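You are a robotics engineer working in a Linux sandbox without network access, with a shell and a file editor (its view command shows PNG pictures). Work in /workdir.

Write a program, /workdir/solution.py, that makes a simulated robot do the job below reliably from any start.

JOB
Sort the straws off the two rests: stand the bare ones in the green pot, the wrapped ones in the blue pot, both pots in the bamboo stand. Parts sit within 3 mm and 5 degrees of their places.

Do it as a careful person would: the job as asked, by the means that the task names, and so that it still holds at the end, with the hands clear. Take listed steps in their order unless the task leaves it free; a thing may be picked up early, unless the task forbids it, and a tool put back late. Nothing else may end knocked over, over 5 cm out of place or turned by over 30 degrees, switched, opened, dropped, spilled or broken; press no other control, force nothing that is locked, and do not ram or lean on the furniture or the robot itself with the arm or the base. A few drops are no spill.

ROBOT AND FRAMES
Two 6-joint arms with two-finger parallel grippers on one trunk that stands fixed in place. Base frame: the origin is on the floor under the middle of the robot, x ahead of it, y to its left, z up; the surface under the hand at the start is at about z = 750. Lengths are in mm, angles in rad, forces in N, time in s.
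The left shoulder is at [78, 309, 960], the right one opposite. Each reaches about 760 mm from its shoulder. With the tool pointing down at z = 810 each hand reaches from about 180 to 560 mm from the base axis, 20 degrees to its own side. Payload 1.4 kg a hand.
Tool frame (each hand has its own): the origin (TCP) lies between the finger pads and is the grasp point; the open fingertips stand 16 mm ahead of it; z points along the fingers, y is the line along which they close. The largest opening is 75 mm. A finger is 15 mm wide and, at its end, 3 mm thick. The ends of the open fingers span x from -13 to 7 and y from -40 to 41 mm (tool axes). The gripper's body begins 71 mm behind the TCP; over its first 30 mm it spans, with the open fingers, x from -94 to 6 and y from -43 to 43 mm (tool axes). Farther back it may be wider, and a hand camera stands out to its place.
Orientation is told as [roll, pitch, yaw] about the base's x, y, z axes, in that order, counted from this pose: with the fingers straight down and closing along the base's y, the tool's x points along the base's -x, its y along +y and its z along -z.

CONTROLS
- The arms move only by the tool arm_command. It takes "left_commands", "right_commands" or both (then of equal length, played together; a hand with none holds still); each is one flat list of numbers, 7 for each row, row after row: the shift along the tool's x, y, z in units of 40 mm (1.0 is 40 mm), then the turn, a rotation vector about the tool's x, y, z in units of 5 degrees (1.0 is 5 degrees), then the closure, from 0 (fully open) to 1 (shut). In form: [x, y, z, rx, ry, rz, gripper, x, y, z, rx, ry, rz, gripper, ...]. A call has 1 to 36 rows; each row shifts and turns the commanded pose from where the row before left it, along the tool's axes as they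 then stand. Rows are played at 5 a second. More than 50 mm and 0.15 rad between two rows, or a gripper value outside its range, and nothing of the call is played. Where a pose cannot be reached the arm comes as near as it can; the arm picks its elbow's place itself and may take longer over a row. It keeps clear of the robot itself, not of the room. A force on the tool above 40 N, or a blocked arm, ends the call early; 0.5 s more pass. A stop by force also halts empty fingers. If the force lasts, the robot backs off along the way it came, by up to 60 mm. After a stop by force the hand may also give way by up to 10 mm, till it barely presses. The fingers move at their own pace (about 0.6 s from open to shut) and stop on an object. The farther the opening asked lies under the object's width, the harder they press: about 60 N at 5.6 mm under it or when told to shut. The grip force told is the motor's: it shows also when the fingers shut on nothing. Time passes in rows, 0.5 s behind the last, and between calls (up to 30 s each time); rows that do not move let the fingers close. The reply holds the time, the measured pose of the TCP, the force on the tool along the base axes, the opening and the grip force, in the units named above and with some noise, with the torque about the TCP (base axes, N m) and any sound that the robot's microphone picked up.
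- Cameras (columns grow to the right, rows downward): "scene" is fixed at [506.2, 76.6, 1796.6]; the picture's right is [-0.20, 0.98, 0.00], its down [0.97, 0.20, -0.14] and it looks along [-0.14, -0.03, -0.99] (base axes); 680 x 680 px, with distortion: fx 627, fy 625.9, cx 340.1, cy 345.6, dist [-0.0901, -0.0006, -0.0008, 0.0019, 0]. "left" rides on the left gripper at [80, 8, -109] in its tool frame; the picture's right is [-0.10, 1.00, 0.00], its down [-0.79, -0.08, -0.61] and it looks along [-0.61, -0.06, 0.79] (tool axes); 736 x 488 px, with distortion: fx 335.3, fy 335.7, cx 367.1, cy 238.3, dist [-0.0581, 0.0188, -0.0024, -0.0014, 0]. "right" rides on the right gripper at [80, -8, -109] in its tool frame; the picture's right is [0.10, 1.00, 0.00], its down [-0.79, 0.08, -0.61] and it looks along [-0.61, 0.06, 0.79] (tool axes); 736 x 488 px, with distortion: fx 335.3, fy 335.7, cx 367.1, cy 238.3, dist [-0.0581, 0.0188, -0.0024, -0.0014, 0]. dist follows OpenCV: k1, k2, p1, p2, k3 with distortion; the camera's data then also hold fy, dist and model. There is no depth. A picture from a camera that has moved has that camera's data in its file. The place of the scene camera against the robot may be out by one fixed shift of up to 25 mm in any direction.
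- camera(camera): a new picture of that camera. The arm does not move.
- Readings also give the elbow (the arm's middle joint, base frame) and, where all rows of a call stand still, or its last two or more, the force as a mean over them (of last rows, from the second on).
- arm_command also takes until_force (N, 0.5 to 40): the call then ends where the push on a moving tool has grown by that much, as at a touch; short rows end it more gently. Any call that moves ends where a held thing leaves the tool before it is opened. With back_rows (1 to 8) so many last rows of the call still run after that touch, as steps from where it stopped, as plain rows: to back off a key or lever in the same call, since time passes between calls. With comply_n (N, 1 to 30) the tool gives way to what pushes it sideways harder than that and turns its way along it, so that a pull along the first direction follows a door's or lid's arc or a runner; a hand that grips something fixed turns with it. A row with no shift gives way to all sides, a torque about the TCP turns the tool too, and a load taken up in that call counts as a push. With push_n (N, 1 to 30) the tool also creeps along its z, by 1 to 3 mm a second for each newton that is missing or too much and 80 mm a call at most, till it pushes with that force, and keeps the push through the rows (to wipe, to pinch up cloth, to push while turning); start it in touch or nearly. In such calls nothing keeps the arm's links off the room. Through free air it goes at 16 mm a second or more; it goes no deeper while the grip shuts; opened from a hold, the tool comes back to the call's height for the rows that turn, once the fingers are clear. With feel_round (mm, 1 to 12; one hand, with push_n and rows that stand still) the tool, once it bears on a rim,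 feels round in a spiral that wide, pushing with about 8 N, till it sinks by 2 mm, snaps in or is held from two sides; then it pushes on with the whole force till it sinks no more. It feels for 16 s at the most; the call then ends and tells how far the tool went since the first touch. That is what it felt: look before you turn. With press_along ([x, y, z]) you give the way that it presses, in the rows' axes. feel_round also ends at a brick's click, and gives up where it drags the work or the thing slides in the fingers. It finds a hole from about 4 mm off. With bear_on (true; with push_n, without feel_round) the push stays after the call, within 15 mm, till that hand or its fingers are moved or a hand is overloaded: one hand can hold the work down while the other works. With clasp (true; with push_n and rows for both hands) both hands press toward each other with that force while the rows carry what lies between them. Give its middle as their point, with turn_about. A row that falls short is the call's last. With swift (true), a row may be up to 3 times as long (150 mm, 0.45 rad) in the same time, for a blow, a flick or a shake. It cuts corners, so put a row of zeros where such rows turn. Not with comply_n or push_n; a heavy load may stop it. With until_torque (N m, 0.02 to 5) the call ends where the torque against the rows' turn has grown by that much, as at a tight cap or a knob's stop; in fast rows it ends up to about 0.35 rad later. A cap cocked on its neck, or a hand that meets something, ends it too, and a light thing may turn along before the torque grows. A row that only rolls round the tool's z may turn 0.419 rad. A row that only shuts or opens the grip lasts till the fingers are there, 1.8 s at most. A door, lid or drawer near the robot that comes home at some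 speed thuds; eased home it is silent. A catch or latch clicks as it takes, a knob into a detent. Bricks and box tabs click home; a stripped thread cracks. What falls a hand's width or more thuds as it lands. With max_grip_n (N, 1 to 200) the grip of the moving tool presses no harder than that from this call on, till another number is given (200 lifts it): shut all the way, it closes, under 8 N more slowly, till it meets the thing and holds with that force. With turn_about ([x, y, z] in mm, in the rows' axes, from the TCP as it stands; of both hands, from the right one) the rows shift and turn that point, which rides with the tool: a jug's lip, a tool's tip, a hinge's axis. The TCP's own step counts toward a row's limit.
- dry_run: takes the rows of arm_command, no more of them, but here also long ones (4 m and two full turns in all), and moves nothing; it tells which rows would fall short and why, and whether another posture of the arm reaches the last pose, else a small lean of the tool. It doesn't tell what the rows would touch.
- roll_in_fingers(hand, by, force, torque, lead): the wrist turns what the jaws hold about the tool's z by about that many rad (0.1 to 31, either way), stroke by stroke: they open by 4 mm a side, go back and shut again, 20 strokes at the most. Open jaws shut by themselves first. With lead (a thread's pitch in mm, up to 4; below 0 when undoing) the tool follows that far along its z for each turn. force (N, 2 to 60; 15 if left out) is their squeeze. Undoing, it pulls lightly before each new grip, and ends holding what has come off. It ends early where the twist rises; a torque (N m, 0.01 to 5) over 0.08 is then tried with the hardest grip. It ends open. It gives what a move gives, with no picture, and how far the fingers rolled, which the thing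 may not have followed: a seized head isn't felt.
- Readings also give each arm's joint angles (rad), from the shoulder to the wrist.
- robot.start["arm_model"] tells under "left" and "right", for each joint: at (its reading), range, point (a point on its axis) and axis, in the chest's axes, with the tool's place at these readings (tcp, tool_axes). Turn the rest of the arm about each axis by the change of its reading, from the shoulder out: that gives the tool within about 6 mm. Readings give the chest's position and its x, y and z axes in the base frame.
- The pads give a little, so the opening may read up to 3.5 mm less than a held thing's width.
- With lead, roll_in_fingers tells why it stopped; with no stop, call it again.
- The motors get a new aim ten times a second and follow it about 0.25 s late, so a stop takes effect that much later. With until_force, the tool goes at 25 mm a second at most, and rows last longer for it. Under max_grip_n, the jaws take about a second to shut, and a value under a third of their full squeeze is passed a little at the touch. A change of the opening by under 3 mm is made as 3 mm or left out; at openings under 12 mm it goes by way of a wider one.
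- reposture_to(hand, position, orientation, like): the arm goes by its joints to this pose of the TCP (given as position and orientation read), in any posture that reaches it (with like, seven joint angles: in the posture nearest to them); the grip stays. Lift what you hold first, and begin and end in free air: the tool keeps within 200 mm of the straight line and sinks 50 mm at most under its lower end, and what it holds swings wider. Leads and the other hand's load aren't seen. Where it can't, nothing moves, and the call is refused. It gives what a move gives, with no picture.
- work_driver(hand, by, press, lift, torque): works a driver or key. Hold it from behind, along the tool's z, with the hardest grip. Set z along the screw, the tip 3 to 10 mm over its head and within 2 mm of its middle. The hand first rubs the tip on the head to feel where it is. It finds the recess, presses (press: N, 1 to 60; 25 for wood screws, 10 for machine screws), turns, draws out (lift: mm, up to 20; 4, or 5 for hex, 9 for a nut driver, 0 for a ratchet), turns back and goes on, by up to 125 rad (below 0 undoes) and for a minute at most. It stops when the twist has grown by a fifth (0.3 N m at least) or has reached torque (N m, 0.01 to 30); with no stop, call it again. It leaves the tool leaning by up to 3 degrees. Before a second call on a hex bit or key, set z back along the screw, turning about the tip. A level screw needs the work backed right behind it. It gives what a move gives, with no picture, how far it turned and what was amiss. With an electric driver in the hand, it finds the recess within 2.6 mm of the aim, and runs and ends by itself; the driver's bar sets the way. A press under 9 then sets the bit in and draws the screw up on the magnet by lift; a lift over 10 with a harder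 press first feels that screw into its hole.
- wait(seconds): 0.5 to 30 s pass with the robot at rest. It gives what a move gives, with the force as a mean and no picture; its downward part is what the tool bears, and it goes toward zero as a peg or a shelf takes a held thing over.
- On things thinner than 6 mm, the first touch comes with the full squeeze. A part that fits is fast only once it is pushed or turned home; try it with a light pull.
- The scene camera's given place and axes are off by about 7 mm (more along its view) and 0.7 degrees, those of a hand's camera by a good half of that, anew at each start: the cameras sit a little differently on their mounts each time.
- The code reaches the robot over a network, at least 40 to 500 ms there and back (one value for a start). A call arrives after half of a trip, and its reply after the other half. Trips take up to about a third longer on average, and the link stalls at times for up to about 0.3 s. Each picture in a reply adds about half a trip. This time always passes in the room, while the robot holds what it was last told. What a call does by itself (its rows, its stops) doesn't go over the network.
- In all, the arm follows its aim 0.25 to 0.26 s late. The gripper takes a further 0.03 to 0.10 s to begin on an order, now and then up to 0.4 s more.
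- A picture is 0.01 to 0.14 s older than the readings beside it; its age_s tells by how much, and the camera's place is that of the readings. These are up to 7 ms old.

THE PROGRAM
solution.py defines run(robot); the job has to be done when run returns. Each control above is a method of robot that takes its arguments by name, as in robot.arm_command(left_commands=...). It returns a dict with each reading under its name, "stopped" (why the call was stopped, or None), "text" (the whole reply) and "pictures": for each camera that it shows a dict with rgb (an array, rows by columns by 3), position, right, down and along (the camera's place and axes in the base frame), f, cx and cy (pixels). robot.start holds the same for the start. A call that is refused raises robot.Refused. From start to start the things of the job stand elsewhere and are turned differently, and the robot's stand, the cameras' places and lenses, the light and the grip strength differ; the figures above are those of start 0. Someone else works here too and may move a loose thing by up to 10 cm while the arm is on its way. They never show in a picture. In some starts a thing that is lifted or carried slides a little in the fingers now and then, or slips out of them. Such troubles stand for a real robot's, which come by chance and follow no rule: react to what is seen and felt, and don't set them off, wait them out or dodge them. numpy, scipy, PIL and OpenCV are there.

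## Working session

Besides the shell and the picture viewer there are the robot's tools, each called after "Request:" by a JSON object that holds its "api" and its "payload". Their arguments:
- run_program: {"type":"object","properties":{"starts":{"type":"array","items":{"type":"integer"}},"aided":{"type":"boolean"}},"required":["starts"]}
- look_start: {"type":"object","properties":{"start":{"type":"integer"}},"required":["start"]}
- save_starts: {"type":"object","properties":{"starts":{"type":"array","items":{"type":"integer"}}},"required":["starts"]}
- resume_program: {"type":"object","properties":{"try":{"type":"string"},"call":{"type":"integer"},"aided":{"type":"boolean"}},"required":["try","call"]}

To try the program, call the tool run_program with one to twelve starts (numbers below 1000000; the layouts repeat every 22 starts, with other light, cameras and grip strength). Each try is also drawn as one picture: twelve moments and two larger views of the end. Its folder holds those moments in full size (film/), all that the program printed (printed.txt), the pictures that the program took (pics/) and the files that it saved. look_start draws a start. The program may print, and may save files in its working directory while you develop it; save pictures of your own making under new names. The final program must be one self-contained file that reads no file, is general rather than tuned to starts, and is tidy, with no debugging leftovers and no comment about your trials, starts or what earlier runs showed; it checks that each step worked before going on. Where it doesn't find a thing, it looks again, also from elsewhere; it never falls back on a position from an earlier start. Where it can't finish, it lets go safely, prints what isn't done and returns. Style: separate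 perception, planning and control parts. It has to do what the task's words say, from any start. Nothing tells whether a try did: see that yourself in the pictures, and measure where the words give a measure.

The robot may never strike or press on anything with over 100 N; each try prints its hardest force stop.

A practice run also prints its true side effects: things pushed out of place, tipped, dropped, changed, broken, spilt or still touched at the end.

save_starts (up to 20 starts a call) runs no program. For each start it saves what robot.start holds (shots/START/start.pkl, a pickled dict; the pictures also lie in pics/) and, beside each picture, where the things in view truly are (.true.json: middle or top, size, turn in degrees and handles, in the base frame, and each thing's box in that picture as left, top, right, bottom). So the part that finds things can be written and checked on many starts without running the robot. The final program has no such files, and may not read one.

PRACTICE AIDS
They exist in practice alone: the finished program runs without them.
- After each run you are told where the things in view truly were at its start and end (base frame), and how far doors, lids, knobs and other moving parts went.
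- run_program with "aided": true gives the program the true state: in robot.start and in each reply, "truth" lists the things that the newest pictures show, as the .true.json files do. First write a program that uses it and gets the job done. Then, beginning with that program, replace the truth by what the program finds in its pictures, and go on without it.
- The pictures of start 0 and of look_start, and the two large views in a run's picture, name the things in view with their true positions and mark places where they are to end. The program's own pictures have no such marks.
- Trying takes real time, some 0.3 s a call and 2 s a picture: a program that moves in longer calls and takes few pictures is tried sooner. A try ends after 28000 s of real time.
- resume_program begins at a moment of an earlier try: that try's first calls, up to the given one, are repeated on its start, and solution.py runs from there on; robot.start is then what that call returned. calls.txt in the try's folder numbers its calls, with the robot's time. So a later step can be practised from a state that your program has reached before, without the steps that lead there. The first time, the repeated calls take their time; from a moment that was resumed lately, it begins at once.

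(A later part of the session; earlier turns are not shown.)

```bash
cd /workdir/dev; cat sum.sh; ls ../runs/066_start5026; grep -n -i "cradle" ../runs/066_*/dev.txt | head -60; cat src/6_task.py
```

```text
#!/bin/bash
# brief of runs matching a prefix
for d in /workdir/runs/$1*; do echo "== $(basename $d): $(tail -1 $d/printed.txt | cut -c1-150) | $(tail -1 $d/dev.txt)"; echo -n "   "; grep '^SORT\|^POT' $d/dev.txt | awk '/^SORT/{printf "%s%s%s%s ",substr($3,1,1),substr($4,1,1),$7,($8=="relay"?"R":"")} /^POT/{printf "P%s%s ",substr($3,1,1),substr($5,1,1)}'; echo; grep 'TROUBLE\|#\|stray\|placed\|Error' $d/dev.txt | cut -c1-130 | head -${2:-14} | tr '\n' ';' | sed 's/  */ /g'; echo; done
calls.txt
dev.txt
film
film.png
log.pkl
pics
printed.txt
solution.py
../runs/066_start5016/dev.txt:116:  cradle 319 66.3/1.7S 66.3/2.1 66.3/1.6 66.0
../runs/066_start5016/dev.txt:136:  cradle 372 66.3/2.3S 66.3/2.4 66.3/2.0 66.0
../runs/066_start5017/dev.txt:127:  cradle 339 67.3/1.9S 67.5/2.0 67.5/2.1 66.0
../runs/066_start5017/dev.txt:146:  cradle 383 66.3/2.2S 66.3/2.4 66.3/1.7 66.0
../runs/066_start5018/dev.txt:102:  cradle 293 64.4/4.1S 65.9/2.2 65.9/2.4 66.0
../runs/066_start5018/dev.txt:121:  cradle 342 66.3/2.0S 66.3/1.9 66.3/1.8 66.0
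../runs/066_start5019/dev.txt:110:  cradle 303 66.5/1.6S 66.5/1.7 66.5/2.0 66.0
../runs/066_start5019/dev.txt:131:  cradle 354 66.5/1.8S 66.5/1.8 66.5/2.1 66.0
../runs/066_start5020/dev.txt:105:  cradle 294 66.4/2.1S 66.4/2.3 66.4/2.0 66.0
../runs/066_start5020/dev.txt:123:  cradle 343 66.4/2.2S 66.4/2.1 66.4/1.9 66.0
../runs/066_start5021/dev.txt:113:  cradle 322 65.5/3.9S 66.4/1.9 66.4/2.0 66.0
../runs/066_start5021/dev.txt:131:  cradle 369 66.4/1.8S 66.4/1.6 66.4/1.5 66.0
../runs/066_start5022/dev.txt:12:  cradle 50 65.3/2.0S 65.3/2.6 65.3/2.6 65.5
../runs/066_start5022/dev.txt:26:  cradle 91 67.2/1.4S 67.2/1.3 67.2/1.2 65.5
../runs/066_start5022/dev.txt:147:  cradle 431 65.9/3.0S 66.6/1.2 66.6/1.9 65.5
../runs/066_start5022/dev.txt:168:  cradle 480 67.2/2.1S 67.2/1.7 67.2/1.8 66.0
../runs/066_start5023/dev.txt:129:  cradle 372 67.2/1.9S 67.2/1.6 67.2/1.4 66.0
../runs/066_start5023/dev.txt:146:  cradle 418 66.3/1.8S 66.3/2.2 66.3/2.6 66.0
../runs/066_start5024/dev.txt:116:  cradle 327 66.2/2.3S 66.2/2.1 66.2/2.3 66.0
../runs/066_start5024/dev.txt:135:  cradle 378 66.2/2.1S 66.2/2.1 66.2/1.9 66.0
../runs/066_start5025/dev.txt:99:  cradle 293 67.2/1.4S 67.2/1.7 67.2/1.2 66.0
../runs/066_start5025/dev.txt:116:  cradle 339 66.2/2.0S 66.2/1.4 66.2/1.8 66.0
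../runs/066_start5026/dev.txt:11:  cradle 49 66.3/1.6S 66.3/1.6 66.3/1.0 65.5
../runs/066_start5026/dev.txt:33:  cradle 91 66.3/2.6S 66.3/2.7 66.3/1.7 65.5
../runs/066_start5026/dev.txt:46:  cradle 127 66.3/1.6S 66.3/1.2 66.3/2.2 66.0
../runs/066_start5026/dev.txt:233:  cradle 597 67.3/1.6S 67.3/1.8 67.3/1.8 65.5
../runs/066_start5026/dev.txt:250:  cradle 643 67.3/1.8S 67.3/1.4 67.3/1.6 66.0
# ============================================================================
# Looking about: both arms and the cameras at work together
# ============================================================================


class Crew:
    """Both arms and the cameras: pictures, moves through free air, and taking stock of the things."""

    def __init__(self, robot):
        self.robot, self.world = robot, World(robot.start)
        self.arms = {hand: Arm(robot, self.world, name) for name, hand in self.world.hands.items()}
        self.start_view = View(robot.start["pictures"]["scene"], self.world.cameras["scene"])
        self.start_cover = cover(self.world, self.start_view)
        self.blank, self.baseline = self.world.snapshot(), None  # the blank estimate knows no things yet
        self.lost = {False: 0, True: 0}  # bare and wrapped straws whose place is not known
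        self.shaken = False  # whether there was a trouble since stock was last taken

    def view(self, name):
        return View(self.robot.camera(camera=name)["pictures"][name], self.world.cameras[name])

    def look(self, name, *needed):
        """Fit the estimate to a new picture, and check that all things are in their places."""
        view = self.view(name)
        self.verify(self.world.observe(view), needed)
        return view

    def verify(self, shares, needed):
        """Seek the things that a view missed with the scene camera. Raise Trouble if one has gone from its place."""
        doubtful = [thing for thing, share in shares.items() if share < FOUND and not isinstance(thing.parent, Hand)
                    and (thing in needed or not isinstance(thing, Straw))]
        second = self.world.observe(self.view("scene")) if doubtful else {}
        for thing in doubtful:
            if second.get(thing, thing not in needed) < FOUND:
                raise Trouble(f"the {thing.name} is not where it was")

    def measure_held(self, arm, observer, thing, slip):
        """Measure with both hands' cameras how a thing lies in the fingers. Tell the shares found of all things."""
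        self.check_grip(arm, thing)
        return fit_held(self.world, self.view(arm.name), self.view(observer.name), thing, slip)

    def regard(self, arm, observer, thing, slip, target):
        """Measure a held thing and its target."""
        self.verify(self.measure_held(arm, observer, thing, slip), [target])

    def check_pots(self, arm):
        """Raise Trouble if the scene camera or the other hand's should show a standing pot, and neither does."""
        pots, missed = [pot for pot in self.world.all(Pot) if pot.parent is None and pot.colour], set()
        for name in ("scene", self.world.other(arm.hand).name):
            shares = self.world.probe(self.view(name), pots) if pots else {}
            pots = [pot for pot in pots if shares.get(pot, 0) < FOUND]
            missed = (missed | set(shares)) & set(pots)
        for pot in missed:
            raise Trouble(f"the {pot.name} is not where it was")

    def check_grip(self, arm, thing):
        if not arm.holds(thing):
            raise Trouble(f"the {thing.name} slipped out of the {arm.name} hand")

    def room(self, arm, *later):
        """The room of an arm as it is now, and with the other arm in some later poses."""
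        other, thing = self.world.other(arm.hand), self.world.held(arm.hand)
        postures = [other.joints] + [solve_joints(other.side, pose, other.state, margin=0.0) for pose in later]
        return Room(self.world, arm.hand, max(arm.hand.opening, arm.opening),
                    NO_LOAD if thing is None else load_cloud(thing, thing.state),
                    other_postures=[joints for joints in postures if joints is not None])

    def move(self, arm, pose):
        self.assume(arm, solve_joints(arm.hand.side, pose, arm.hand.state, margin=0.0))

    def assume(self, arm, posture):
        """Go to a posture; on the way down among the pots, stop now and then to see that they are still in place."""
        room = self.room(arm)
        route = None if posture is None else room.route(posture)
        if route is None:
            raise Trouble(f"the {arm.name} arm has no free way")
        for count, leg in enumerate(room.legs(route)):
            if count and not self.shaken:
                self.check_pots(arm)
            arm.travel(leg)

    def park(self, arm):
        if abs(parking(arm.hand) - arm.hand.joints).max() > 0.1:
            self.assume(arm, parking(arm.hand))

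    def park_both(self):
        """An arm whose way is barred goes second."""
        for arm in sorted(self.arms.values(), key=lambda arm: self.room(arm).route(parking(arm.hand)) is None):
            self.park(arm)

    def watch(self, worker, target, *poses):
        """Set the other arm where it sees the target and is out of the way of the worker's poses."""
        arm = self.arms[self.world.other(worker.hand)]
        arm.opening = FULL_OPENING
        posture = next(viewpoints(self.room(arm, *poses), arm.camera, target, (45, 35, 55), (440, 500, 570),
                                  (25, 40, 10, 55)), None)
        if posture is None:
            self.park(arm)
        elif abs(posture - arm.hand.joints).max() > 0.1:
            self.assume(arm, posture)
        return arm

    def visit(self, arm, target, pitches, distances, swings=(0, 20, -20, 40, -40)):
        """A view of the target by the arm's camera, or None if there is no place for it."""
        posture = next(viewpoints(self.room(arm), arm.camera, target, pitches, distances, swings), None)
        if posture is None:
            return None
        self.assume(arm, posture)
        return self.view(arm.name)

    def tour(self):
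        """Views of the table from both hands, each fitted to the things that are known."""
        for arm in self.arms.values():
            for x, y in ((450, 330), (450, 60), (650, 60), (650, 330)):
                view = self.visit(arm, np.array([x, arm.hand.side * y, TABLE]), (10, 25, 40), (360, 420))
                if view is not None:
                    self.world.observe(view)
                    yield view
            self.park(arm)

    def calibrate(self):
        """Measure each hand camera's mount by its fingers, which stay sharp in a mean of pictures from several poses."""
        for arm in self.arms.values():
            pictures, side = [self.view(arm.name).lens], arm.hand.side
            for y, z, heading, pitch in ((330, 1040, 0, 35), (480, 1060, 30, 60)):
                self.move(arm, tool_pose([380, side * y, z], side * heading * DEG, pitch * DEG))
                pictures.append(self.view(arm.name).lens)
            self.park(arm)
            pictures.append(self.view(arm.name).lens)
            mean = dict(pictures[0], rgb=np.mean([picture["rgb"] for picture in pictures], axis=0))
            fingers = self.world.add(Fingers("fingers", np.eye(4), arm.hand), np.zeros(6))
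            self.world.observe(View(mean, arm.camera), [fingers])
            self.world.remove(fingers)
        self.blank = self.world.snapshot()

    def find(self, thing, scene):
        """Seek a stand, a rest or a pot near its last place, on the whole table, and then with the hands' cameras."""
        world = self.world
        if thing in world.bodies and locate(world, scene, thing, around(thing)) or locate(world, scene, thing):
            return
        found = any(locate(world, view, thing) for view in self.tour())
        self.park_both()
        if not found:
            raise Trouble(f"the {thing.name} cannot be found")
        locate(world, scene, thing, around(thing))

    def survey(self):
        """Find all things, tell the pots by their colour, and learn the errors of both arms on the way."""
        world, scene = self.world, self.view("scene")
        if not world.all(Stand):
            self.find(Stand("stand", None), scene)
        while sum(pot.colour is not None or not pot.tried for pot in world.all(Pot)) < 2:
            self.find(Pot("pot", None), scene)
        while len(world.all(Rest)) < 2:
            self.find(Rest("rest", None), scene)
        self.list_straws(scene, world.all(Rest))
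        hidden = cover(world, scene, clutter(world))
        self.baseline = Baseline(scene, hidden)
        self.baseline.extend(self.start_view, hidden | self.start_cover)
        for arm in self.arms.values():
            if not self.look_round(arm):
                world.restore(self.blank)
                self.baseline = None
                raise Trouble(f"the {arm.name} camera does not agree with the scene camera")
        for pot in world.all(Pot):
            pot.tried = True
        if not {GREEN, BLUE} <= {pot.colour for pot in world.all(Pot)}:
            raise Trouble("the green and the blue pot are not both in sight")

    def look_round(self, arm):
        """Look at a rest, the stand and the pots with one hand. Tell whether the stand showed where it should."""
        world, shares = self.world, []
        self.inspect_rest(arm)
        stand, pots = world.all(Stand)[0], np.mean([pot.place for pot in world.all(Pot)[-2:]], axis=0) + 60 * UP
        for target, pitches, distances in ((stand.place, (10, 20), (330, 380)), (pots, (40,), (400, 450)),
                                           (stand.place, (45,), (380, 420))):
            view = self.visit(arm, target, pitches, distances)
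            if view is not None:
                shares.append(world.observe(view).get(stand, 1))
                name_pots(world, view)
        self.park(arm)
        return np.median(shares or [1]) > WELL_FOUND

    def inspect_rest(self, arm):
        """Look at the rest on the arm's side from close by."""
        rest = min(self.world.all(Rest), key=lambda rest: stretch(arm.hand, rest.place))
        view = self.visit(arm, rest.place, (5, 15, 25), (330, 380))
        if view is not None and self.world.observe(view).get(rest, 0) >= FOUND:
            self.list_straws(view, [rest])

    def list_straws(self, view, rests):
        """Enter the straws that a view shows in notches where none is known."""
        world, new = self.world, []
        for rest in rests:
            for notch, content in zip(rest.NOTCHES, notch_contents(world, view, rest)):
                if content in ("bare", "wrapped") and world.in_notch(rest, notch) is None:
                    new.append(world.add(Straw(content == "wrapped", rest.notch_pose(notch), rest), IN_NOTCH))
                    fit_lengthwise(world, view, new[-1], 45)
        shares = world.observe(view) if new else {}
        for straw in new:
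            if shares.get(straw, 1) >= FOUND:
                self.enter(straw)
            else:
                world.remove(straw)

    def strike_straws(self, scene):
        """Count as lost the straws that the scene camera does not show in their places."""
        world = self.world
        for rest in world.all(Rest):
            for notch, content in zip(rest.NOTCHES, notch_contents(world, scene, rest)):
                straw = world.in_notch(rest, notch)
                if straw and content and not straw.name.startswith(content):
                    self.lose(straw)
        for thing, share in world.observe(scene).items():
            if isinstance(thing, Straw) and not isinstance(thing.parent, Hand) and share < FOUND:
                self.lose(thing)

    def lose(self, straw):
        self.world.remove(straw)
        self.lost[straw.wrapped] += 1

    def enter(self, straw):
        self.lost[straw.wrapped] = max(self.lost[straw.wrapped] - 1, 0)

    def take_stock(self):
        """Park the arms, find whatever has moved, and seek the straws that are not in a notch or a pot."""
        world = self.world
        self.park_both()
        scene = self.view("scene")
        standing = [thing for thing in world.all((Stand, Rest, Pot)) if not isinstance(thing.parent, Hand)]
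        shares = world.observe(scene, standing)
        for thing in standing:
            if shares.get(thing, 0) < thing.SURE:
                place, covered = thing.place.copy(), cover(world, scene, [thing])
                self.find(thing, scene)
                if self.baseline and not isinstance(thing, Pot) and np.linalg.norm(thing.place - place) > 4:
                    self.baseline.follow(scene, covered, cover(world, scene, [thing]))
< truncated lines 276-360 >
...  far = [pot for pot in pots if max(stretch(hand, pot.place) for hand in self.arms) > EASY_STRETCH
                   and any(self.pot_for(straw.wrapped) is pot for straw in world.all(Straw))]
            move = far and (plan_staging(world, far) or plan_making_way(
                world, [pot for pot in pots if pot not in far], lambda: plan_staging(world, far), far))
            if not move:
                return
            self.move_pot(move)

    def sort(self, move, pot):
        world, straw, arm = self.world, move.straw, self.arms[move.hand]
        self.busy, arm.opening = arm.hand, STRAW_OPENING
        straw.tries += 1
        self.watch(arm, pot.place + STRAW_WATCH, straw_view(move.grasp), move.goal)
        self.move(arm, straw_view(move.grasp))
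        view = self.look(arm.name) if straw.parent is None else self.look(arm.name, straw, straw.parent)
        fit_lengthwise(world, view, straw, 20)
        move = plan_straw(world, straw, pot, [arm.hand], 5)
        if move is None:
            raise Trouble(f"a {straw.name} cannot be grasped")
        self.take_straw(arm, straw, move.grasp)
        if move.berth is None:
            self.deliver(arm, straw)
        else:
            self.lay(arm, straw, move.berth)

    def take_straw(self, arm, straw, grasp):
        self.move(arm, above(grasp, 30))
        arm.glide(above(grasp, 17), pace=10)
        arm.settle(above(grasp, 17), (3, 1, 3))
        arm.glide(grasp, pace=8)
        arm.settle(grasp, (2.5, 1.5, 1.5))
        arm.shut(5.0, 8)
        if not arm.holds(straw):
            raise Trouble(f"the grasp of a {straw.name} failed")
        if straw.parent is not None:
            self.world.loosen(straw.parent, NUDGE_OF_REST)
        self.world.put(straw, arm.hand.pose @ pinched(inverse(arm.hand.pose) @ straw.pose), IN_FINGERS, arm.hand)
        arm.glide(above(grasp, 12), above(grasp, 60), pace=14)
        self.check_grip(arm, straw)

    def deliver(self, arm, straw):
        """Stand a held straw in its pot; put it down again if that cannot be done."""
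        world, pot = self.world, self.pot_for(straw.wrapped)
        for attempt in range(4):
            way = plan_insertion(world, arm.hand, straw, straw.state, pot, 0)
            if way is None:
                self.lay(arm, straw)
                raise Trouble(f"the {pot.name} is out of reach")
            offset, angle = arm.miss(way.clear)
            if attempt and np.linalg.norm(offset) < 30 and angle < 10 * DEG:
                break
            observer = self.watch(arm, pot.place + STRAW_WATCH, way.clear, way.release)
            self.move(arm, way.clear)
            self.regard(arm, observer, straw, SLIP_OF_STRAW, pot)
        try:
            arm.glide(way.mouth, pace=18)
            self.check_pots(arm)
            arm.glide(way.release, pace=18)
            if arm.holds(straw):
                self.regard(arm, observer, straw, SLIP_OF_STRAW / 2, pot)
                if not enters(straw, pot):
                    raise Trouble(f"a {straw.name} missed the {pot.name}")
        except Trouble:
            arm.glide(way.mouth, way.clear)
            raise
        slipped = not arm.holds(straw)
        arm.open(STRAW_OPENING)
        world.remove(straw)
        pot.straws.append(straw)
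        world.loosen(pot, NUDGE_OF_POT)
        arm.glide(way.away)
        if slipped:
            raise Trouble(f"a {straw.name} slipped out over the {pot.name}")

    def lay(self, arm, straw, *berth):
        """Lay a held straw in the berth, or else in the first place that the arm can reach with it.

        One that lies so badly in the fingers that there is no such place is left to swing level as it touches down.
        """
        for swing in (0, PLAIN_LEAN - footward(straw.state)[1]):
            straw.state = turn("y", swing) @ straw.state
            places = itertools.chain(berth, resting_places(self.world, arm.hand, straw))
            if any(self.lay_at(arm, straw, *place) for place in places):
                return
        raise Trouble(f"there is no place for the {straw.name}")

    def lay_at(self, arm, straw, rest, target):
        """Lay a held straw on a rest or, with none, on the table. Tell whether the arm could reach the target."""
        world, room = self.world, Room(self.world, arm.hand, STRAW_OPENING)
        pose, frame = laying(room, straw.state, target, 2), rest or world.all(Stand)[0]
        if pose is None:
            return False
        local = inverse(frame.pose) @ target
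        self.move(arm, above(pose, 30))
        self.check_grip(arm, straw)
        world.loosen(straw, SLIP_OF_STRAW / 3)
        self.look(arm.name, rest)
        pose = laying(room, straw.state, frame.pose @ local, 1)
        if pose is None:
            return False
        arm.settle(above(pose, 12), (2, 1, 3))
        arm.glide(pose, pace=8)
        self.check_grip(arm, straw)
        arm.open(STRAW_OPENING)
        world.put(straw, frame.pose @ local, IN_NOTCH, rest)
        arm.glide(above(pose, 12), above(pose, 45))
        if rest is None:
            self.lose(straw)
        else:
            world.loosen(rest, NUDGE_OF_REST)
        return True

    def seats(self):
        return dict(zip((self.pot_for(False), self.pot_for(True)), self.world.all(Stand)[0].holes()))

    def seat(self):
        """Stand both pots in the holes; one that sits too near its hole's wall is set a second time."""
        self.unload()
        for _ in range(6):
            places = {pot: hole for pot, hole in self.seats().items() if not sits(pot, hole, 2.3 if pot.sets < 2 else 3)}
            if not places:
                return
            plan = functools.partial(plan_seating, self.world, places)
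            move = plan() or plan_making_way(self.world, self.world.all(Pot), plan)
            if move is None:
                raise Trouble("no hand can bring a pot to the stand")
            self.move_pot(move)
            move.pot.sets += move.place is places.get(move.pot)

    def move_pot(self, move):
        arm, pot, origin = self.arms[move.hand], move.pot, move.pot.place.copy()
        arm.opening = FULL_OPENING
        observer = self.watch(arm, move.place + 50 * UP, move.hold, move.goal, *pot_approach(move.goal))
        self.take_pot(arm, pot, move.hold)
        try:
            self.bring_pot(arm, observer, pot, move.place)
        except Trouble:
            if pot.parent is arm.hand and arm.holds(pot):
                self.bring_pot(arm, observer, pot, origin)
            raise

    def take_pot(self, arm, pot, hold):
        world, relative = self.world, shift(*-pot.place) @ hold
        self.move(arm, pot_approach(hold)[0])
        self.look(arm.name, pot)
        for pose in pot_approach(shift(*pot.place) @ relative)[1:]:
            arm.glide(pose)
            self.look(arm.name, pot)
        hold = shift(*pot.place) @ relative
        arm.settle(backed_off(hold, POT_STANDOFF), (2, 0.8, 2))
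        arm.glide(backed_off(hold, 28), pace=8)
        arm.settle(backed_off(hold, 28), (2, 0.8, 2))
        arm.glide(hold, pace=8)
        arm.settle(hold, (2.5, 1.5, 2.5))
        arm.cradle(pot_opening(hold, pot.place))
        if not arm.holds(pot):
            raise Trouble(f"the grasp of the {pot.name} failed")
        world.put(pot, arm.hand.pose @ pinched(inverse(arm.hand.pose) @ pot.pose), IN_FINGERS, arm.hand)
        pot.squeeze = arm.hand.opening / (2 * pot.radius(POT_GRIP_HEIGHT))

    def bring_pot(self, arm, observer, pot, place):
        """Carry a held pot low to the place, set it down and draw back."""
        lifted = self.lift_pot(arm, observer, pot, carry_height(pot.place, place))
        carry = plan_carry(self.world, arm.hand, pot, pot.state, lifted, place, 2)
        if carry is None:
            raise Trouble(f"there is no way for the {pot.name}")
        arm.glide(*carry[1], pace=12)
        self.lower_pot(arm, observer, pot, place, bearing(carry[2][:3, 2]))
        hold = arm.hand.pose
        self.release_pot(arm, pot)
        self.look(observer.name, pot)
        self.move(arm, pot_approach(hold)[0])

    def lift_pot(self, arm, observer, pot, height):
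        """Raise a held pot until its foot is seen to be at that height. Tell the tool's pose."""
        for _ in range(3):
            lifted = raised(arm.hand.pose, max(height - pot.place[2], 0))
            arm.glide(lifted, pace=8)
            arm.settle(lifted, 3)
            self.measure_held(arm, observer, pot, SLIP_OF_POT)
            if pot.place[2] > height - 7:
                return lifted
        raise Trouble(f"the {pot.name} keeps sliding in the {arm.name} hand")

    def lower_pot(self, arm, observer, pot, place, heading):
        """Lower a held pot in steps, centring it by sight before each, until it is seen to stand at the place."""
        stand, in_stand = self.world.all(Stand)[0], place[2] > TABLE + 4
        for _ in range(3):
            self.regard(arm, observer, pot, SLIP_OF_POT, stand)
            for height in (27, 9, -1) if in_stand else (9, -1):
                if in_stand:
                    place = min(stand.holes(), key=lambda hole: np.linalg.norm(hole - place))
                hold = pot_setting(Room(self.world, arm.hand, FULL_OPENING), pot.state, place, heading)
                arm.settle(raised(hold, pot.place[2] - place[2]), (1.2, 0.7, 1.2))
                arm.glide(raised(hold, height), pace=6)
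                self.regard(arm, observer, pot, SLIP_OF_POT / 3, stand)
                if in_stand and pot.place[2] > place[2] + height + 8:
                    break
            else:
                if np.linalg.norm(pot.place - place) < (8 if in_stand else 15):
                    return
            arm.glide(raised(arm.hand.pose, carry_height(place) - pot.place[2]), pace=8)
        raise Trouble(f"the {pot.name} does not go down into its place")

    def release_pot(self, arm, pot):
        """Open and draw back. A pot that jams in the open fingers is set back, and stripped off by sinking the hand."""
        hold, held = arm.hand.pose, pot.state
        arm.open(FULL_OPENING)
        self.set_free(pot)
        for _ in range(3):
            way_out = pot_exit(hold)
            arm.glide(*way_out, pace=8)
            view = self.view(arm.name)
            if not came_along(self.world, view, pot, held):
                return self.verify(self.world.observe(view), [pot])
            room = Room(self.world, arm.hand, FULL_OPENING, ignore=[pot])
            sink = np.clip(room.clearance([hold, way_out[0]]) - 5, 0, 10)
            arm.glide(raised(hold, 30), hold, raised(hold, -sink), pace=8)
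            hold, held = raised(hold, -sink), inverse(arm.hand.pose) @ pot.pose
        raise Trouble(f"the {pot.name} sticks in the {arm.name} hand")

    def set_free(self, pot):
        upright = shift(*pot.place[:2], ground_height(self.world, pot.place))
        self.world.put(pot, upright, SET_DOWN, source=self.world.all(Stand)[0])
        pot.squeeze = 1.0

    def unload(self):
        """Put down the straws that the hands still hold."""
        for hand, arm in self.arms.items():
            if isinstance(self.world.held(hand), Straw):
                self.lay(arm, self.world.held(hand))

    def free_hands(self):
        """Note what has left the hands, set a held pot down, and draw the hands out from among the things."""
        world = self.world
        for hand, arm in self.arms.items():
            thing = world.held(hand)
            if isinstance(thing, Straw) and not arm.holds(thing):
                self.lose(thing)
            elif isinstance(thing, Pot):
                if arm.holds(thing):
                    with contextlib.suppress(Trouble):
                        arm.glide(raised(hand.pose, ground_height(world, thing.place) - thing.place[2]), pace=6)
                self.set_free(thing)
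            if world.held(hand) is None and arm.opening not in (STRAW_OPENING, FULL_OPENING):
                arm.open(FULL_OPENING if max(arm.opening, hand.opening) > STRAW_OPENING else STRAW_OPENING)
            if hand.place[2] < TABLE + 60:
                arm.glide(raised(hand.pose, 12), above(hand.pose, 50), pace=10)
            elif any(pot.distance(hand.place[None])[0] < 10 for pot in world.all(Pot)):
                arm.glide(*pot_exit(hand.pose), pace=8)

    def persist(self, step, *arguments):
        """Try a step until it works, or until a trouble keeps coming back with no headway. Tell whether it worked."""
        while True:
            try:
                if self.shaken:
                    self.free_hands()
                    self.take_stock()
                    self.shaken = False
                step(*arguments)
                return True
            except Trouble as trouble:
                print("Trouble:", trouble)
                case = str(trouble), sum(len(pot.straws) for pot in self.world.all(Pot))
                self.troubles[case] += 1
                self.shaken = True
                if self.troubles[case] >= SAME_TROUBLES or sum(self.troubles.values()) >= ALL_TROUBLES:
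                    return False

    def stand_down(self):
        """Leave nothing in the hands, and park them."""
        for step in [self.free_hands, self.unload] + [functools.partial(self.park, arm) for arm in self.arms.values()]:
            try:
                step()
            except Trouble as trouble:
                print("Trouble:", trouble)

    def faults(self):
        """What is not done, in words."""
        faults = [f"a {straw.name} is not in its pot" for straw in self.world.all(Straw)]
        faults += [f"{count} {Straw(wrapped, None).name}(s) not found" for wrapped, count in self.lost.items() if count]
        return faults + [f"the {pot.name} is not in the stand" for pot, hole in self.seats().items() if not sits(pot, hole, 3)]

    def work(self):
        """Do the job, and once more whatever the last look shows to be undone. Tell what is still not done."""
        self.persist(self.calibrate)
        if not self.persist(self.survey):
            return ["the things of the job were not all found"]
        for _ in range(2):
            for wrapped in (False, True, False, True):  # a straw that was hemmed in may be free the second time
                left = any(straw.wrapped == wrapped for straw in self.world.all(Straw))
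                if left and not self.persist(self.fill, wrapped):
                    self.stand_down()
            self.persist(self.seat)
            if not self.persist(self.take_stock):
                return self.faults() + ["the result could not be checked"]
            if not self.faults():
                break
        return self.faults()


def run(robot):
    job = Job(robot)
    faults = job.work()
    job.stand_down()
    if job.world.cracked:
        faults.append("something was heard to crack")
    print("Not done: " + "; ".join(faults) + "." if faults else "Done.")
```

Request:
{"api": "run_program", "payload": {"starts": [5027,5028,5029,5030,5031,5032,5033,5034,5035,5036,5037]}}

```text
start 5027: the program ran to its end; ended at 1103 s after 522 calls; force stops 0; side effects: none; picture: runs/067_start5027/film.png
truly, at the start (base frame, mm): green paper pot middle [721.0, -92.0, 824.0], turned -155.0 degrees; bare straw middle [522.0, 238.0, 771.0], turned -91.0 degrees; bare straw middle [517.0, 331.0, 771.0], turned -91.0 degrees; bare straw middle [559.0, -223.0, 771.0], turned -88.0 degrees; bare straw middle [562.0, -316.0, 771.0], turned -88.0 degrees; bare straw middle [510.0, 176.0, 771.0], turned -91.0 degrees; bare straw middle [570.0, -254.0, 771.0], turned -88.0 degrees; bare straw middle [508.0, 269.0, 771.0], turned -91.0 degrees; blue paper pot middle [625.0, 57.0, 824.0], turned 56.0 degrees; sleeved straw middle [522.0, 300.0, 772.0], turned -91.0 degrees; sleeved straw middle [578.0, -346.0, 772.0], turned -88.0 degrees; sleeved straw middle [514.0, 207.0, 772.0], turned -91.0 degrees; sleeved straw middle [572.0, -192.0, 772.0], turned -88.0 degrees; sleeved straw middle [571.0, -285.0, 772.0], turned -88.0 degrees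; straw rest middle [516.0, 254.0, 761.0], turned -91.0 degrees
truly, at the end (base frame, mm): green paper pot middle [495.0, -92.0, 832.0], turned 172.0 degrees; bare straw middle [488.0, -108.0, 859.0], turned -149.0 degrees; bare straw middle [509.0, -106.0, 858.0], turned -175.0 degrees; bare straw middle [513.0, -92.0, 857.0], turned -26.0 degrees; bare straw middle [504.0, -100.0, 858.0], turned -123.0 degrees; bare straw middle [515.0, -85.0, 858.0], turned -152.0 degrees; bare straw middle [506.0, -93.0, 859.0], turned -97.0 degrees; bare straw middle [498.0, -115.0, 860.0], turned -157.0 degrees; blue paper pot middle [496.0, 33.0, 832.0], turned 55.0 degrees; sleeved straw middle [520.0, 25.0, 869.0], turned -114.0 degrees; sleeved straw middle [495.0, 10.0, 867.0], turned 6.0 degrees; sleeved straw middle [510.0, 15.0, 868.0], turned -110.0 degrees; sleeved straw middle [505.0, 21.0, 867.0], turned -72.0 degrees; sleeved straw middle [501.0, 15.0, 866.0], turned -64.0 degrees
Done.

start 5028: the program ran to its end; ended at 981 s after 435 calls; force stops 0; side effects: none; picture: runs/067_start5028/film.png
truly, at the start (base frame, mm): green paper pot middle [587.0, -139.0, 824.0], turned 94.0 degrees; bare straw middle [411.0, 187.0, 771.0], turned -88.0 degrees; bare straw middle [402.0, 280.0, 771.0], turned -88.0 degrees; bare straw middle [457.0, -310.0, 771.0], turned -93.0 degrees; bare straw middle [451.0, -403.0, 771.0], turned -93.0 degrees; bare straw middle [402.0, 125.0, 771.0], turned -88.0 degrees; bare straw middle [465.0, -342.0, 771.0], turned -93.0 degrees; bare straw middle [396.0, 217.0, 771.0], turned -88.0 degrees; blue paper pot middle [491.0, -22.0, 824.0], turned -98.0 degrees; sleeved straw middle [408.0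, 249.0, 772.0], turned -88.0 degrees; sleeved straw middle [465.0, -435.0, 772.0], turned -93.0 degrees; sleeved straw middle [404.0, 156.0, 772.0], turned -88.0 degrees; sleeved straw middle [473.0, -280.0, 772.0], turned -93.0 degrees; sleeved straw middle [463.0, -373.0, 772.0], turned -93.0 degrees; bamboo stand middle [345.0, -80.0, 765.0], turned -90.0 degrees; straw rest middle [404.0, 202.0, 761.0], turned -88.0 degrees
truly, at the end (base frame, mm): green paper pot middle [345.0, -143.0, 832.0], turned 130.0 degrees; bare straw middle [357.0, -160.0, 857.0], turned -59.0 degrees; bare straw middle [366.0, -139.0, 859.0], turned -63.0 degrees; bare straw middle [364.0, -131.0, 860.0], turned -32.0 degrees; bare straw middle [356.0, -134.0, 857.0], turned -18.0 degrees; bare straw middle [348.0, -160.0, 857.0], turned -71.0 degrees; bare straw middle [354.0, -127.0, 858.0], turned -32.0 degrees; bare straw middle [338.0, -156.0, 857.0], turned -62.0 degrees; blue paper pot middle [345.0, -17.0, 832.0], turned -110.0 degrees; sleeved straw middle [350.0, -36.0, 866.0], turned -141.0 degrees; sleeved straw middle [367.0, -18.0, 868.0], turned -63.0 degrees; sleeved straw middle [353.0, -30.0, 867.0], turned -140.0 degrees; sleeved straw middle [364.0, -26.0, 867.0], turned -64.0 degrees; sleeved straw middle [368.0, -6.0, 869.0], turned -71.0 degrees; straw rest middle [461.0, -357.0, 761.0], turned -93.0 degrees
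Done.

start 5029: the program ran to its end; ended at 975 s after 495 calls; force stops 0; side effects: none; picture: runs/067_start5029/film.png
truly, at the start (base frame, mm): green paper pot middle [704.0, -136.0, 824.0], turned -8.0 degrees; bare straw middle [529.0, 234.0, 771.0], turned -90.0 degrees; bare straw middle [523.0, 327.0, 771.0], turned -90.0 degrees; bare straw middle [543.0, -290.0, 771.0], turned -100.0 degrees; bare straw middle [528.0, -382.0, 771.0], turned -100.0 degrees; bare straw middle [518.0, 172.0, 771.0], turned -90.0 degrees; bare straw middle [548.0, -322.0, 771.0], turned -100.0 degrees; bare straw middle [515.0, 265.0, 771.0], turned -90.0 degrees; blue paper pot middle [692.0, 9.0, 824.0], turned 85.0 degrees; sleeved straw middle [528.0, 296.0, 772.0], turned -90.0 degrees; sleeved straw middle [537.0, -415.0, 772.0], turned -100.0 degrees; sleeved straw middle [521.0, 203.0, 772.0], turned -90.0 degrees; sleeved straw middle [563.0, -262.0, 772.0], turned -100.0 degrees; sleeved straw middle [543.0, -353.0, 772.0], turned -100.0 degrees; straw rest middle [523.0, 250.0, 761.0], turned -90.0 degrees; straw rest middle [543.0, -337.0, 761.0], turned -100.0 degrees
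truly, at the end (base frame, mm): green paper pot middle [495.0, -93.0, 832.0], turned -12.0 degrees; bare straw middle [477.0, -87.0, 857.0], turned -165.0 degrees; bare straw middle [510.0, -75.0, 860.0], turned -131.0 degrees; bare straw middle [506.0, -87.0, 857.0], turned -104.0 degrees; bare straw middle [513.0, -83.0, 859.0], turned -79.0 degrees; bare straw middle [503.0, -73.0, 859.0], turned -140.0 degrees; bare straw middle [511.0, -92.0, 857.0], turned -75.0 degrees; bare straw middle [497.0, -70.0, 860.0], turned -138.0 degrees; blue paper pot middle [495.0, 33.0, 832.0], turned 88.0 degrees; sleeved straw middle [495.0, 58.0, 870.0], turned -112.0 degrees; sleeved straw middle [501.0, 50.0, 867.0], turned -87.0 degrees; sleeved straw middle [512.0, 44.0, 866.0], turned -105.0 degrees; sleeved straw middle [504.0, 43.0, 867.0], turned -70.0 degrees; sleeved straw middle [486.0, 59.0, 871.0], turned -86.0 degrees
Done.

start 5030: the program ran to its end; ended at 852 s after 371 calls; force stops 0; side effects: none; picture: runs/067_start5030/film.png
truly, at the start (base frame, mm): green paper pot middle [643.0, -100.0, 824.0], turned -30.0 degrees; bare straw middle [478.0, 282.0, 771.0], turned -85.0 degrees; bare straw middle [463.0, 374.0, 771.0], turned -85.0 degrees; bare straw middle [470.0, -249.0, 771.0], turned -102.0 degrees; bare straw middle [450.0, -340.0, 771.0], turned -102.0 degrees; bare straw middle [473.0, 219.0, 771.0], turned -85.0 degrees; bare straw middle [473.0, -281.0, 771.0], turned -102.0 degrees; bare straw middle [461.0, 311.0, 771.0], turned -85.0 degrees; blue paper pot middle [621.0, 52.0, 824.0], turned 13.0 degrees; sleeved straw middle [471.0, 343.0, 772.0], turned -85.0 degrees; sleeved straw middle [458.0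, -373.0, 772.0], turned -102.0 degrees; sleeved straw middle [473.0, 250.0, 772.0], turned -85.0 degrees; sleeved straw middle [491.0, -221.0, 772.0], turned -102.0 degrees; sleeved straw middle [467.0, -311.0, 772.0], turned -102.0 degrees; straw rest middle [470.0, 297.0, 761.0], turned -85.0 degrees; straw rest middle [467.0, -296.0, 761.0], turned -102.0 degrees
truly, at the end (base frame, mm): green paper pot middle [445.0, -44.0, 832.0], turned 8.0 degrees; bare straw middle [456.0, -25.0, 859.0], turned -95.0 degrees; bare straw middle [445.0, -33.0, 858.0], turned -75.0 degrees; bare straw middle [449.0, -27.0, 858.0], turned -42.0 degrees; bare straw middle [463.0, -28.0, 861.0], turned -23.0 degrees; bare straw middle [454.0, -32.0, 859.0], turned -77.0 degrees; bare straw middle [441.0, -26.0, 857.0], turned -43.0 degrees; bare straw middle [459.0, -38.0, 859.0], turned -70.0 degrees; blue paper pot middle [446.0, 82.0, 832.0], turned 18.0 degrees; sleeved straw middle [468.0, 71.0, 869.0], turned -106.0 degrees; sleeved straw middle [454.0, 101.0, 867.0], turned -53.0 degrees; sleeved straw middle [468.0, 85.0, 868.0], turned -121.0 degrees; sleeved straw middle [460.0, 88.0, 867.0], turned -51.0 degrees; sleeved straw middle [460.0, 96.0, 867.0], turned -48.0 degrees; straw rest middle [467.0, -296.0, 761.0], turned -102.0 degrees; straw rest middle [470.0, 297.0, 761.0], turned -85.0 degrees
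Done.

start 5031: the program ran to its end; ended at 773 s after 370 calls; force stops 0; side effects: none; picture: runs/067_start5031/film.png
truly, at the start (base frame, mm): green paper pot middle [647.0, -70.0, 824.0], turned -51.0 degrees; bare straw middle [489.0, 233.0, 771.0], turned -90.0 degrees; bare straw middle [484.0, 326.0, 771.0], turned -90.0 degrees; bare straw middle [446.0, -270.0, 771.0], turned -93.0 degrees; bare straw middle [441.0, -363.0, 771.0], turned -93.0 degrees; bare straw middle [478.0, 171.0, 771.0], turned -90.0 degrees; bare straw middle [454.0, -302.0, 771.0], turned -93.0 degrees; bare straw middle [475.0, 264.0, 771.0], turned -90.0 degrees; blue paper pot middle [670.0, 71.0, 824.0], turned 2.0 degrees; sleeved straw middle [489.0, 295.0, 772.0], turned -90.0 degrees; sleeved straw middle [454.0, -395.0, 772.0], turned -93.0 degrees; sleeved straw middle [481.0, 202.0, 772.0], turned -90.0 degrees; sleeved straw middle [462.0, -240.0, 772.0], turned -93.0 degrees; sleeved straw middle [453.0, -333.0, 772.0], turned -93.0 degrees; straw rest middle [451.0, -317.0, 761.0], turned -93.0 degrees; bamboo stand middle [445.0, -30.0, 765.0], turned -90.0 degrees
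truly, at the end (base frame, mm): green paper pot middle [446.0, -92.0, 832.0], turned -45.0 degrees; bare straw middle [459.0, -100.0, 856.0], turned -116.0 degrees; bare straw middle [449.0, -114.0, 858.0], turned -119.0 degrees; bare straw middle [465.0, -83.0, 859.0], turned -43.0 degrees; bare straw middle [466.0, -90.0, 858.0], turned -54.0 degrees; bare straw middle [452.0, -101.0, 858.0], turned -125.0 degrees; bare straw middle [461.0, -77.0, 860.0], turned -60.0 degrees; bare straw middle [454.0, -108.0, 857.0], turned -121.0 degrees; blue paper pot middle [446.0, 32.0, 832.0], turned -37.0 degrees; sleeved straw middle [460.0, 13.0, 869.0], turned -147.0 degrees; sleeved straw middle [452.0, 19.0, 868.0], turned -93.0 degrees; sleeved straw middle [467.0, 28.0, 867.0], turned -153.0 degrees; sleeved straw middle [458.0, 26.0, 867.0], turned -93.0 degrees; sleeved straw middle [464.0, 20.0, 868.0], turned -86.0 degrees; straw rest middle [450.0, -317.0, 761.0], turned -93.0 degrees
Done.

start 5032: the program ran to its end; ended at 903 s after 397 calls; force stops 0; side effects: none; picture: runs/067_start5032/film.png
truly, at the start (base frame, mm): green paper pot middle [609.0, -40.0, 824.0], turned -1.0 degrees; bare straw middle [470.0, 243.0, 771.0], turned -91.0 degrees; bare straw middle [466.0, 336.0, 771.0], turned -91.0 degrees; bare straw middle [451.0, -177.0, 771.0], turned -92.0 degrees; bare straw middle [447.0, -270.0, 771.0], turned -92.0 degrees; bare straw middle [459.0, 181.0, 772.0], turned -91.0 degrees; bare straw middle [460.0, -208.0, 771.0], turned -92.0 degrees; bare straw middle [457.0, 274.0, 771.0], turned -91.0 degrees; blue paper pot middle [588.0, 72.0, 824.0], turned -66.0 degrees; sleeved straw middle [471.0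, 305.0, 772.0], turned -91.0 degrees; sleeved straw middle [461.0, -301.0, 772.0], turned -92.0 degrees; sleeved straw middle [462.0, 212.0, 772.0], turned -91.0 degrees; sleeved straw middle [467.0, -146.0, 772.0], turned -92.0 degrees; sleeved straw middle [459.0, -239.0, 772.0], turned -92.0 degrees; straw rest middle [456.0, -224.0, 761.0], turned -92.0 degrees; straw rest middle [464.0, 258.0, 761.0], turned -91.0 degrees
truly, at the end (base frame, mm): green paper pot middle [445.0, -43.0, 832.0], turned -24.0 degrees; bare straw middle [467.0, -37.0, 860.0], turned -128.0 degrees; bare straw middle [466.0, -30.0, 860.0], turned -133.0 degrees; bare straw middle [459.0, -47.0, 859.0], turned -89.0 degrees; bare straw middle [466.0, -45.0, 859.0], turned -83.0 degrees; bare straw middle [450.0, -48.0, 860.0], turned -130.0 degrees; bare straw middle [460.0, -53.0, 857.0], turned -88.0 degrees; bare straw middle [447.0, -60.0, 856.0], turned -124.0 degrees; blue paper pot middle [445.0, 82.0, 832.0], turned -25.0 degrees; sleeved straw middle [468.0, 89.0, 869.0], turned -72.0 degrees; sleeved straw middle [455.0, 103.0, 868.0], turned -13.0 degrees; sleeved straw middle [466.0, 73.0, 867.0], turned -61.0 degrees; sleeved straw middle [433.0, 100.0, 867.0], turned -22.0 degrees; sleeved straw middle [442.0, 100.0, 865.0], turned -2.0 degrees
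Done.

start 5033: the program ran to its end; ended at 1016 s after 446 calls; force stops 0; side effects: none; picture: runs/067_start5033/film.png
truly, at the start (base frame, mm): green paper pot middle [606.0, -198.0, 824.0], turned 68.0 degrees; bare straw middle [529.0, 94.0, 771.0], turned -89.0 degrees; bare straw middle [521.0, 187.0, 771.0], turned -89.0 degrees; bare straw middle [453.0, -392.0, 771.0], turned -69.0 degrees; bare straw middle [486.0, -479.0, 771.0], turned -69.0 degrees; bare straw middle [520.0, 32.0, 772.0], turned -89.0 degrees; bare straw middle [473.0, -418.0, 771.0], turned -69.0 degrees; bare straw middle [514.0, 125.0, 771.0], turned -89.0 degrees; blue paper pot middle [642.0, -85.0, 824.0], turned 3.0 degrees; sleeved straw middle [527.0, 156.0, 772.0], turned -89.0 degrees; sleeved straw middle [511.0, -503.0, 772.0], turned -69.0 degrees; sleeved straw middle [522.0, 63.0, 772.0], turned -89.0 degrees; sleeved straw middle [455.0, -358.0, 772.0], turned -69.0 degrees; sleeved straw middle [485.0, -447.0, 772.0], turned -69.0 degrees; straw rest middle [476.0, -433.0, 761.0], turned -69.0 degrees; straw rest middle [523.0, 110.0, 761.0], turned -89.0 degrees
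truly, at the end (base frame, mm): green paper pot middle [445.0, -193.0, 832.0], turned 9.0 degrees; bare straw middle [462.0, -181.0, 858.0], turned 170.0 degrees; bare straw middle [453.0, -203.0, 858.0], turned -175.0 degrees; bare straw middle [460.0, -210.0, 860.0], turned -138.0 degrees; bare straw middle [464.0, -204.0, 859.0], turned -146.0 degrees; bare straw middle [457.0, -197.0, 859.0], turned 172.0 degrees; bare straw middle [465.0, -196.0, 858.0], turned -145.0 degrees; bare straw middle [460.0, -188.0, 856.0], turned 156.0 degrees; blue paper pot middle [444.0, -67.0, 832.0], turned -9.0 degrees; sleeved straw middle [416.0, -67.0, 871.0], turned -134.0 degrees; sleeved straw middle [470.0, -61.0, 870.0], turned -98.0 degrees; sleeved straw middle [462.0, -52.0, 868.0], turned -107.0 degrees; sleeved straw middle [469.0, -71.0, 870.0], turned -96.0 degrees; sleeved straw middle [462.0, -79.0, 867.0], turned -94.0 degrees; straw rest middle [476.0, -433.0, 761.0], turned -69.0 degrees
Done.

start 5034: the program ran to its end; ended at 1001 s after 502 calls; force stops 0; side effects: none; picture: runs/067_start5034/film.png
truly, at the start (base frame, mm): green paper pot middle [695.0, -161.0, 824.0], turned -153.0 degrees; bare straw middle [489.0, 180.0, 771.0], turned -91.0 degrees; bare straw middle [484.0, 273.0, 771.0], turned -91.0 degrees; bare straw middle [467.0, -321.0, 771.0], turned -95.0 degrees; bare straw middle [459.0, -414.0, 771.0], turned -95.0 degrees; bare straw middle [477.0, 118.0, 771.0], turned -91.0 degrees; bare straw middle [474.0, -353.0, 771.0], turned -95.0 degrees; bare straw middle [475.0, 211.0, 771.0], turned -91.0 degrees; blue paper pot middle [575.0, -99.0, 824.0], turned 8.0 degrees; sleeved straw middle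 [489.0, 242.0, 772.0], turned -91.0 degrees; sleeved straw middle [471.0, -446.0, 772.0], turned -95.0 degrees; sleeved straw middle [481.0, 149.0, 772.0], turned -91.0 degrees; sleeved straw middle [484.0, -292.0, 772.0], turned -95.0 degrees; sleeved straw middle [472.0, -384.0, 772.0], turned -95.0 degrees; straw rest middle [483.0, 195.0, 761.0], turned -91.0 degrees; straw rest middle [470.0, -368.0, 761.0], turned -95.0 degrees
truly, at the end (base frame, mm): green paper pot middle [445.0, -142.0, 832.0], turned 158.0 degrees; bare straw middle [463.0, -144.0, 860.0], turned -173.0 degrees; bare straw middle [468.0, -135.0, 860.0], turned 166.0 degrees; bare straw middle [457.0, -151.0, 856.0], turned -129.0 degrees; bare straw middle [455.0, -144.0, 858.0], turned 170.0 degrees; bare straw middle [454.0, -158.0, 857.0], turned -116.0 degrees; bare straw middle [469.0, -142.0, 860.0], turned -177.0 degrees; blue paper pot middle [444.0, -16.0, 832.0], turned -15.0 degrees; sleeved straw middle [454.0, -41.0, 871.0], turned -143.0 degrees; sleeved straw middle [456.0, -21.0, 867.0], turned -108.0 degrees; sleeved straw middle [460.0, -34.0, 869.0], turned -156.0 degrees; sleeved straw middle [454.0, -29.0, 868.0], turned -108.0 degrees; sleeved straw middle [463.0, -25.0, 867.0], turned -115.0 degrees; straw rest middle [470.0, -369.0, 761.0], turned -95.0 degrees
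Trouble: the green pot is not where it was
Done.

start 5035: the program ran to its end; ended at 831 s after 374 calls; force stops 0; side effects: none; picture: runs/067_start5035/film.png
truly, at the start (base frame, mm): green paper pot middle [516.0, -145.0, 824.0], turned -170.0 degrees; bare straw middle [391.0, 180.0, 771.0], turned -90.0 degrees; bare straw middle [385.0, 273.0, 771.0], turned -90.0 degrees; bare straw middle [365.0, -348.0, 771.0], turned -76.0 degrees; bare straw middle [388.0, -438.0, 771.0], turned -76.0 degrees; bare straw middle [381.0, 118.0, 771.0], turned -90.0 degrees; bare straw middle [383.0, -375.0, 771.0], turned -76.0 degrees; bare straw middle [377.0, 211.0, 771.0], turned -90.0 degrees; blue paper pot middle [489.0, -12.0, 824.0], turned 123.0 degrees; sleeved straw middle [390.0, 242.0, 772.0], turned -90.0 degrees; sleeved straw middle [410.0, -465.0, 772.0], turned -76.0 degrees; sleeved straw middle [384.0, 149.0, 772.0], turned -90.0 degrees; sleeved straw middle [372.0, -314.0, 772.0], turned -76.0 degrees; sleeved straw middle [390.0, -405.0, 772.0], turned -76.0 degrees; bamboo stand middle [345.0, -80.0, 765.0], turned -90.0 degrees; straw rest middle [384.0, -391.0, 761.0], turned -76.0 degrees
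truly, at the end (base frame, mm): green paper pot middle [344.0, -144.0, 832.0], turned -136.0 degrees; bare straw middle [351.0, -162.0, 858.0], turned -87.0 degrees; bare straw middle [363.0, -156.0, 859.0], turned -73.0 degrees; bare straw middle [355.0, -124.0, 860.0], turned -31.0 degrees; bare straw middle [349.0, -129.0, 856.0], turned -21.0 degrees; bare straw middle [354.0, -152.0, 856.0], turned -86.0 degrees; bare straw middle [333.0, -123.0, 859.0], turned -46.0 degrees; bare straw middle [345.0, -164.0, 859.0], turned -87.0 degrees; blue paper pot middle [345.0, -17.0, 832.0], turned 103.0 degrees; sleeved straw middle [357.0, -38.0, 869.0], turned -148.0 degrees; sleeved straw middle [362.0, -10.0, 865.0], turned -75.0 degrees; sleeved straw middle [364.0, -28.0, 867.0], turned -180.0 degrees; sleeved straw middle [355.0, 2.0, 867.0], turned -77.0 degrees; sleeved straw middle [362.0, -2.0, 868.0], turned -77.0 degrees; straw rest middle [384.0, -391.0, 761.0], turned -76.0 degrees
Done.

start 5036: the program ran to its end; ended at 869 s after 395 calls; force stops 0; side effects: none; picture: runs/067_start5036/film.png
truly, at the start (base frame, mm): green paper pot middle [623.0, -221.0, 824.0], turned -164.0 degrees; bare straw middle [494.0, 133.0, 771.0], turned -85.0 degrees; bare straw middle [481.0, 225.0, 771.0], turned -85.0 degrees; bare straw middle [453.0, -402.0, 771.0], turned -99.0 degrees; bare straw middle [439.0, -494.0, 771.0], turned -99.0 degrees; bare straw middle [489.0, 70.0, 771.0], turned -85.0 degrees; bare straw middle [458.0, -435.0, 771.0], turned -99.0 degrees; bare straw middle [478.0, 163.0, 771.0], turned -85.0 degrees; blue paper pot middle [616.0, -108.0, 824.0], turned 1.0 degrees; sleeved straw middle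 [488.0, 195.0, 772.0], turned -85.0 degrees; sleeved straw middle [449.0, -527.0, 772.0], turned -99.0 degrees; sleeved straw middle [489.0, 102.0, 772.0], turned -85.0 degrees; sleeved straw middle [473.0, -374.0, 772.0], turned -99.0 degrees; sleeved straw middle [454.0, -465.0, 772.0], turned -99.0 degrees; straw rest middle [487.0, 148.0, 761.0], turned -85.0 degrees; straw rest middle [453.0, -449.0, 761.0], turned -99.0 degrees
truly, at the end (base frame, mm): green paper pot middle [446.0, -193.0, 832.0], turned 135.0 degrees; bare straw middle [466.0, -188.0, 858.0], turned 174.0 degrees; bare straw middle [435.0, -170.0, 861.0], turned 179.0 degrees; bare straw middle [453.0, -208.0, 857.0], turned -125.0 degrees; bare straw middle [455.0, -199.0, 857.0], turned -129.0 degrees; bare straw middle [458.0, -177.0, 858.0], turned 170.0 degrees; bare straw middle [461.0, -204.0, 858.0], turned -133.0 degrees; bare straw middle [443.0, -172.0, 859.0], turned 177.0 degrees; blue paper pot middle [444.0, -68.0, 832.0], turned 11.0 degrees; sleeved straw middle [453.0, -86.0, 866.0], turned -117.0 degrees; sleeved straw middle [459.0, -68.0, 867.0], turned -85.0 degrees; sleeved straw middle [455.0, -78.0, 869.0], turned -117.0 degrees; sleeved straw middle [466.0, -57.0, 869.0], turned -81.0 degrees; sleeved straw middle [466.0, -74.0, 867.0], turned -71.0 degrees; straw rest middle [453.0, -449.0, 761.0], turned -99.0 degrees
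Done.

start 5037: the program ran to its end; ended at 756 s after 396 calls; force stops 0; side effects: none; picture: runs/067_start5037/film.png
truly, at the start (base frame, mm): green paper pot middle [648.0, -99.0, 824.0], turned 165.0 degrees; bare straw middle [458.0, 199.0, 771.0], turned -91.0 degrees; bare straw middle [452.0, 292.0, 771.0], turned -91.0 degrees; bare straw middle [485.0, -277.0, 771.0], turned -83.0 degrees; bare straw middle [496.0, -370.0, 771.0], turned -83.0 degrees; bare straw middle [446.0, 137.0, 772.0], turned -91.0 degrees; bare straw middle [498.0, -307.0, 771.0], turned -83.0 degrees; bare straw middle [444.0, 230.0, 771.0], turned -91.0 degrees; blue paper pot middle [680.0, 35.0, 824.0], turned 110.0 degrees; sleeved straw middle [457.0, 261.0, 772.0], turned -91.0 degrees; sleeved straw middle [514.0, -399.0, 772.0], turned -83.0 degrees; sleeved straw middle [450.0, 168.0, 772.0], turned -91.0 degrees; sleeved straw middle [496.0, -245.0, 772.0], turned -83.0 degrees; sleeved straw middle [502.0, -338.0, 772.0], turned -83.0 degrees; straw rest middle [451.0, 214.0, 761.0], turned -91.0 degrees; straw rest middle [497.0, -323.0, 761.0], turned -83.0 degrees
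truly, at the end (base frame, mm): green paper pot middle [444.0, -93.0, 832.0], turned 135.0 degrees; bare straw middle [435.0, -72.0, 858.0], turned -165.0 degrees; bare straw middle [469.0, -95.0, 861.0], turned -152.0 degrees; bare straw middle [454.0, -114.0, 859.0], turned -105.0 degrees; bare straw middle [454.0, -99.0, 857.0], turned -103.0 degrees; bare straw middle [455.0, -81.0, 856.0], turned -163.0 degrees; bare straw middle [456.0, -106.0, 858.0], turned -103.0 degrees; bare straw middle [466.0, -87.0, 860.0], turned 177.0 degrees; blue paper pot middle [444.0, 32.0, 832.0], turned 108.0 degrees; sleeved straw middle [457.0, 46.0, 866.0], turned -113.0 degrees; sleeved straw middle [465.0, 32.0, 867.0], turned -91.0 degrees; sleeved straw middle [464.0, 42.0, 869.0], turned -116.0 degrees; sleeved straw middle [467.0, 18.0, 871.0], turned -78.0 degrees; sleeved straw middle [453.0, 52.0, 867.0], turned -92.0 degrees; straw rest middle [497.0, -323.0, 761.0], turned -83.0 degrees
Done.
```

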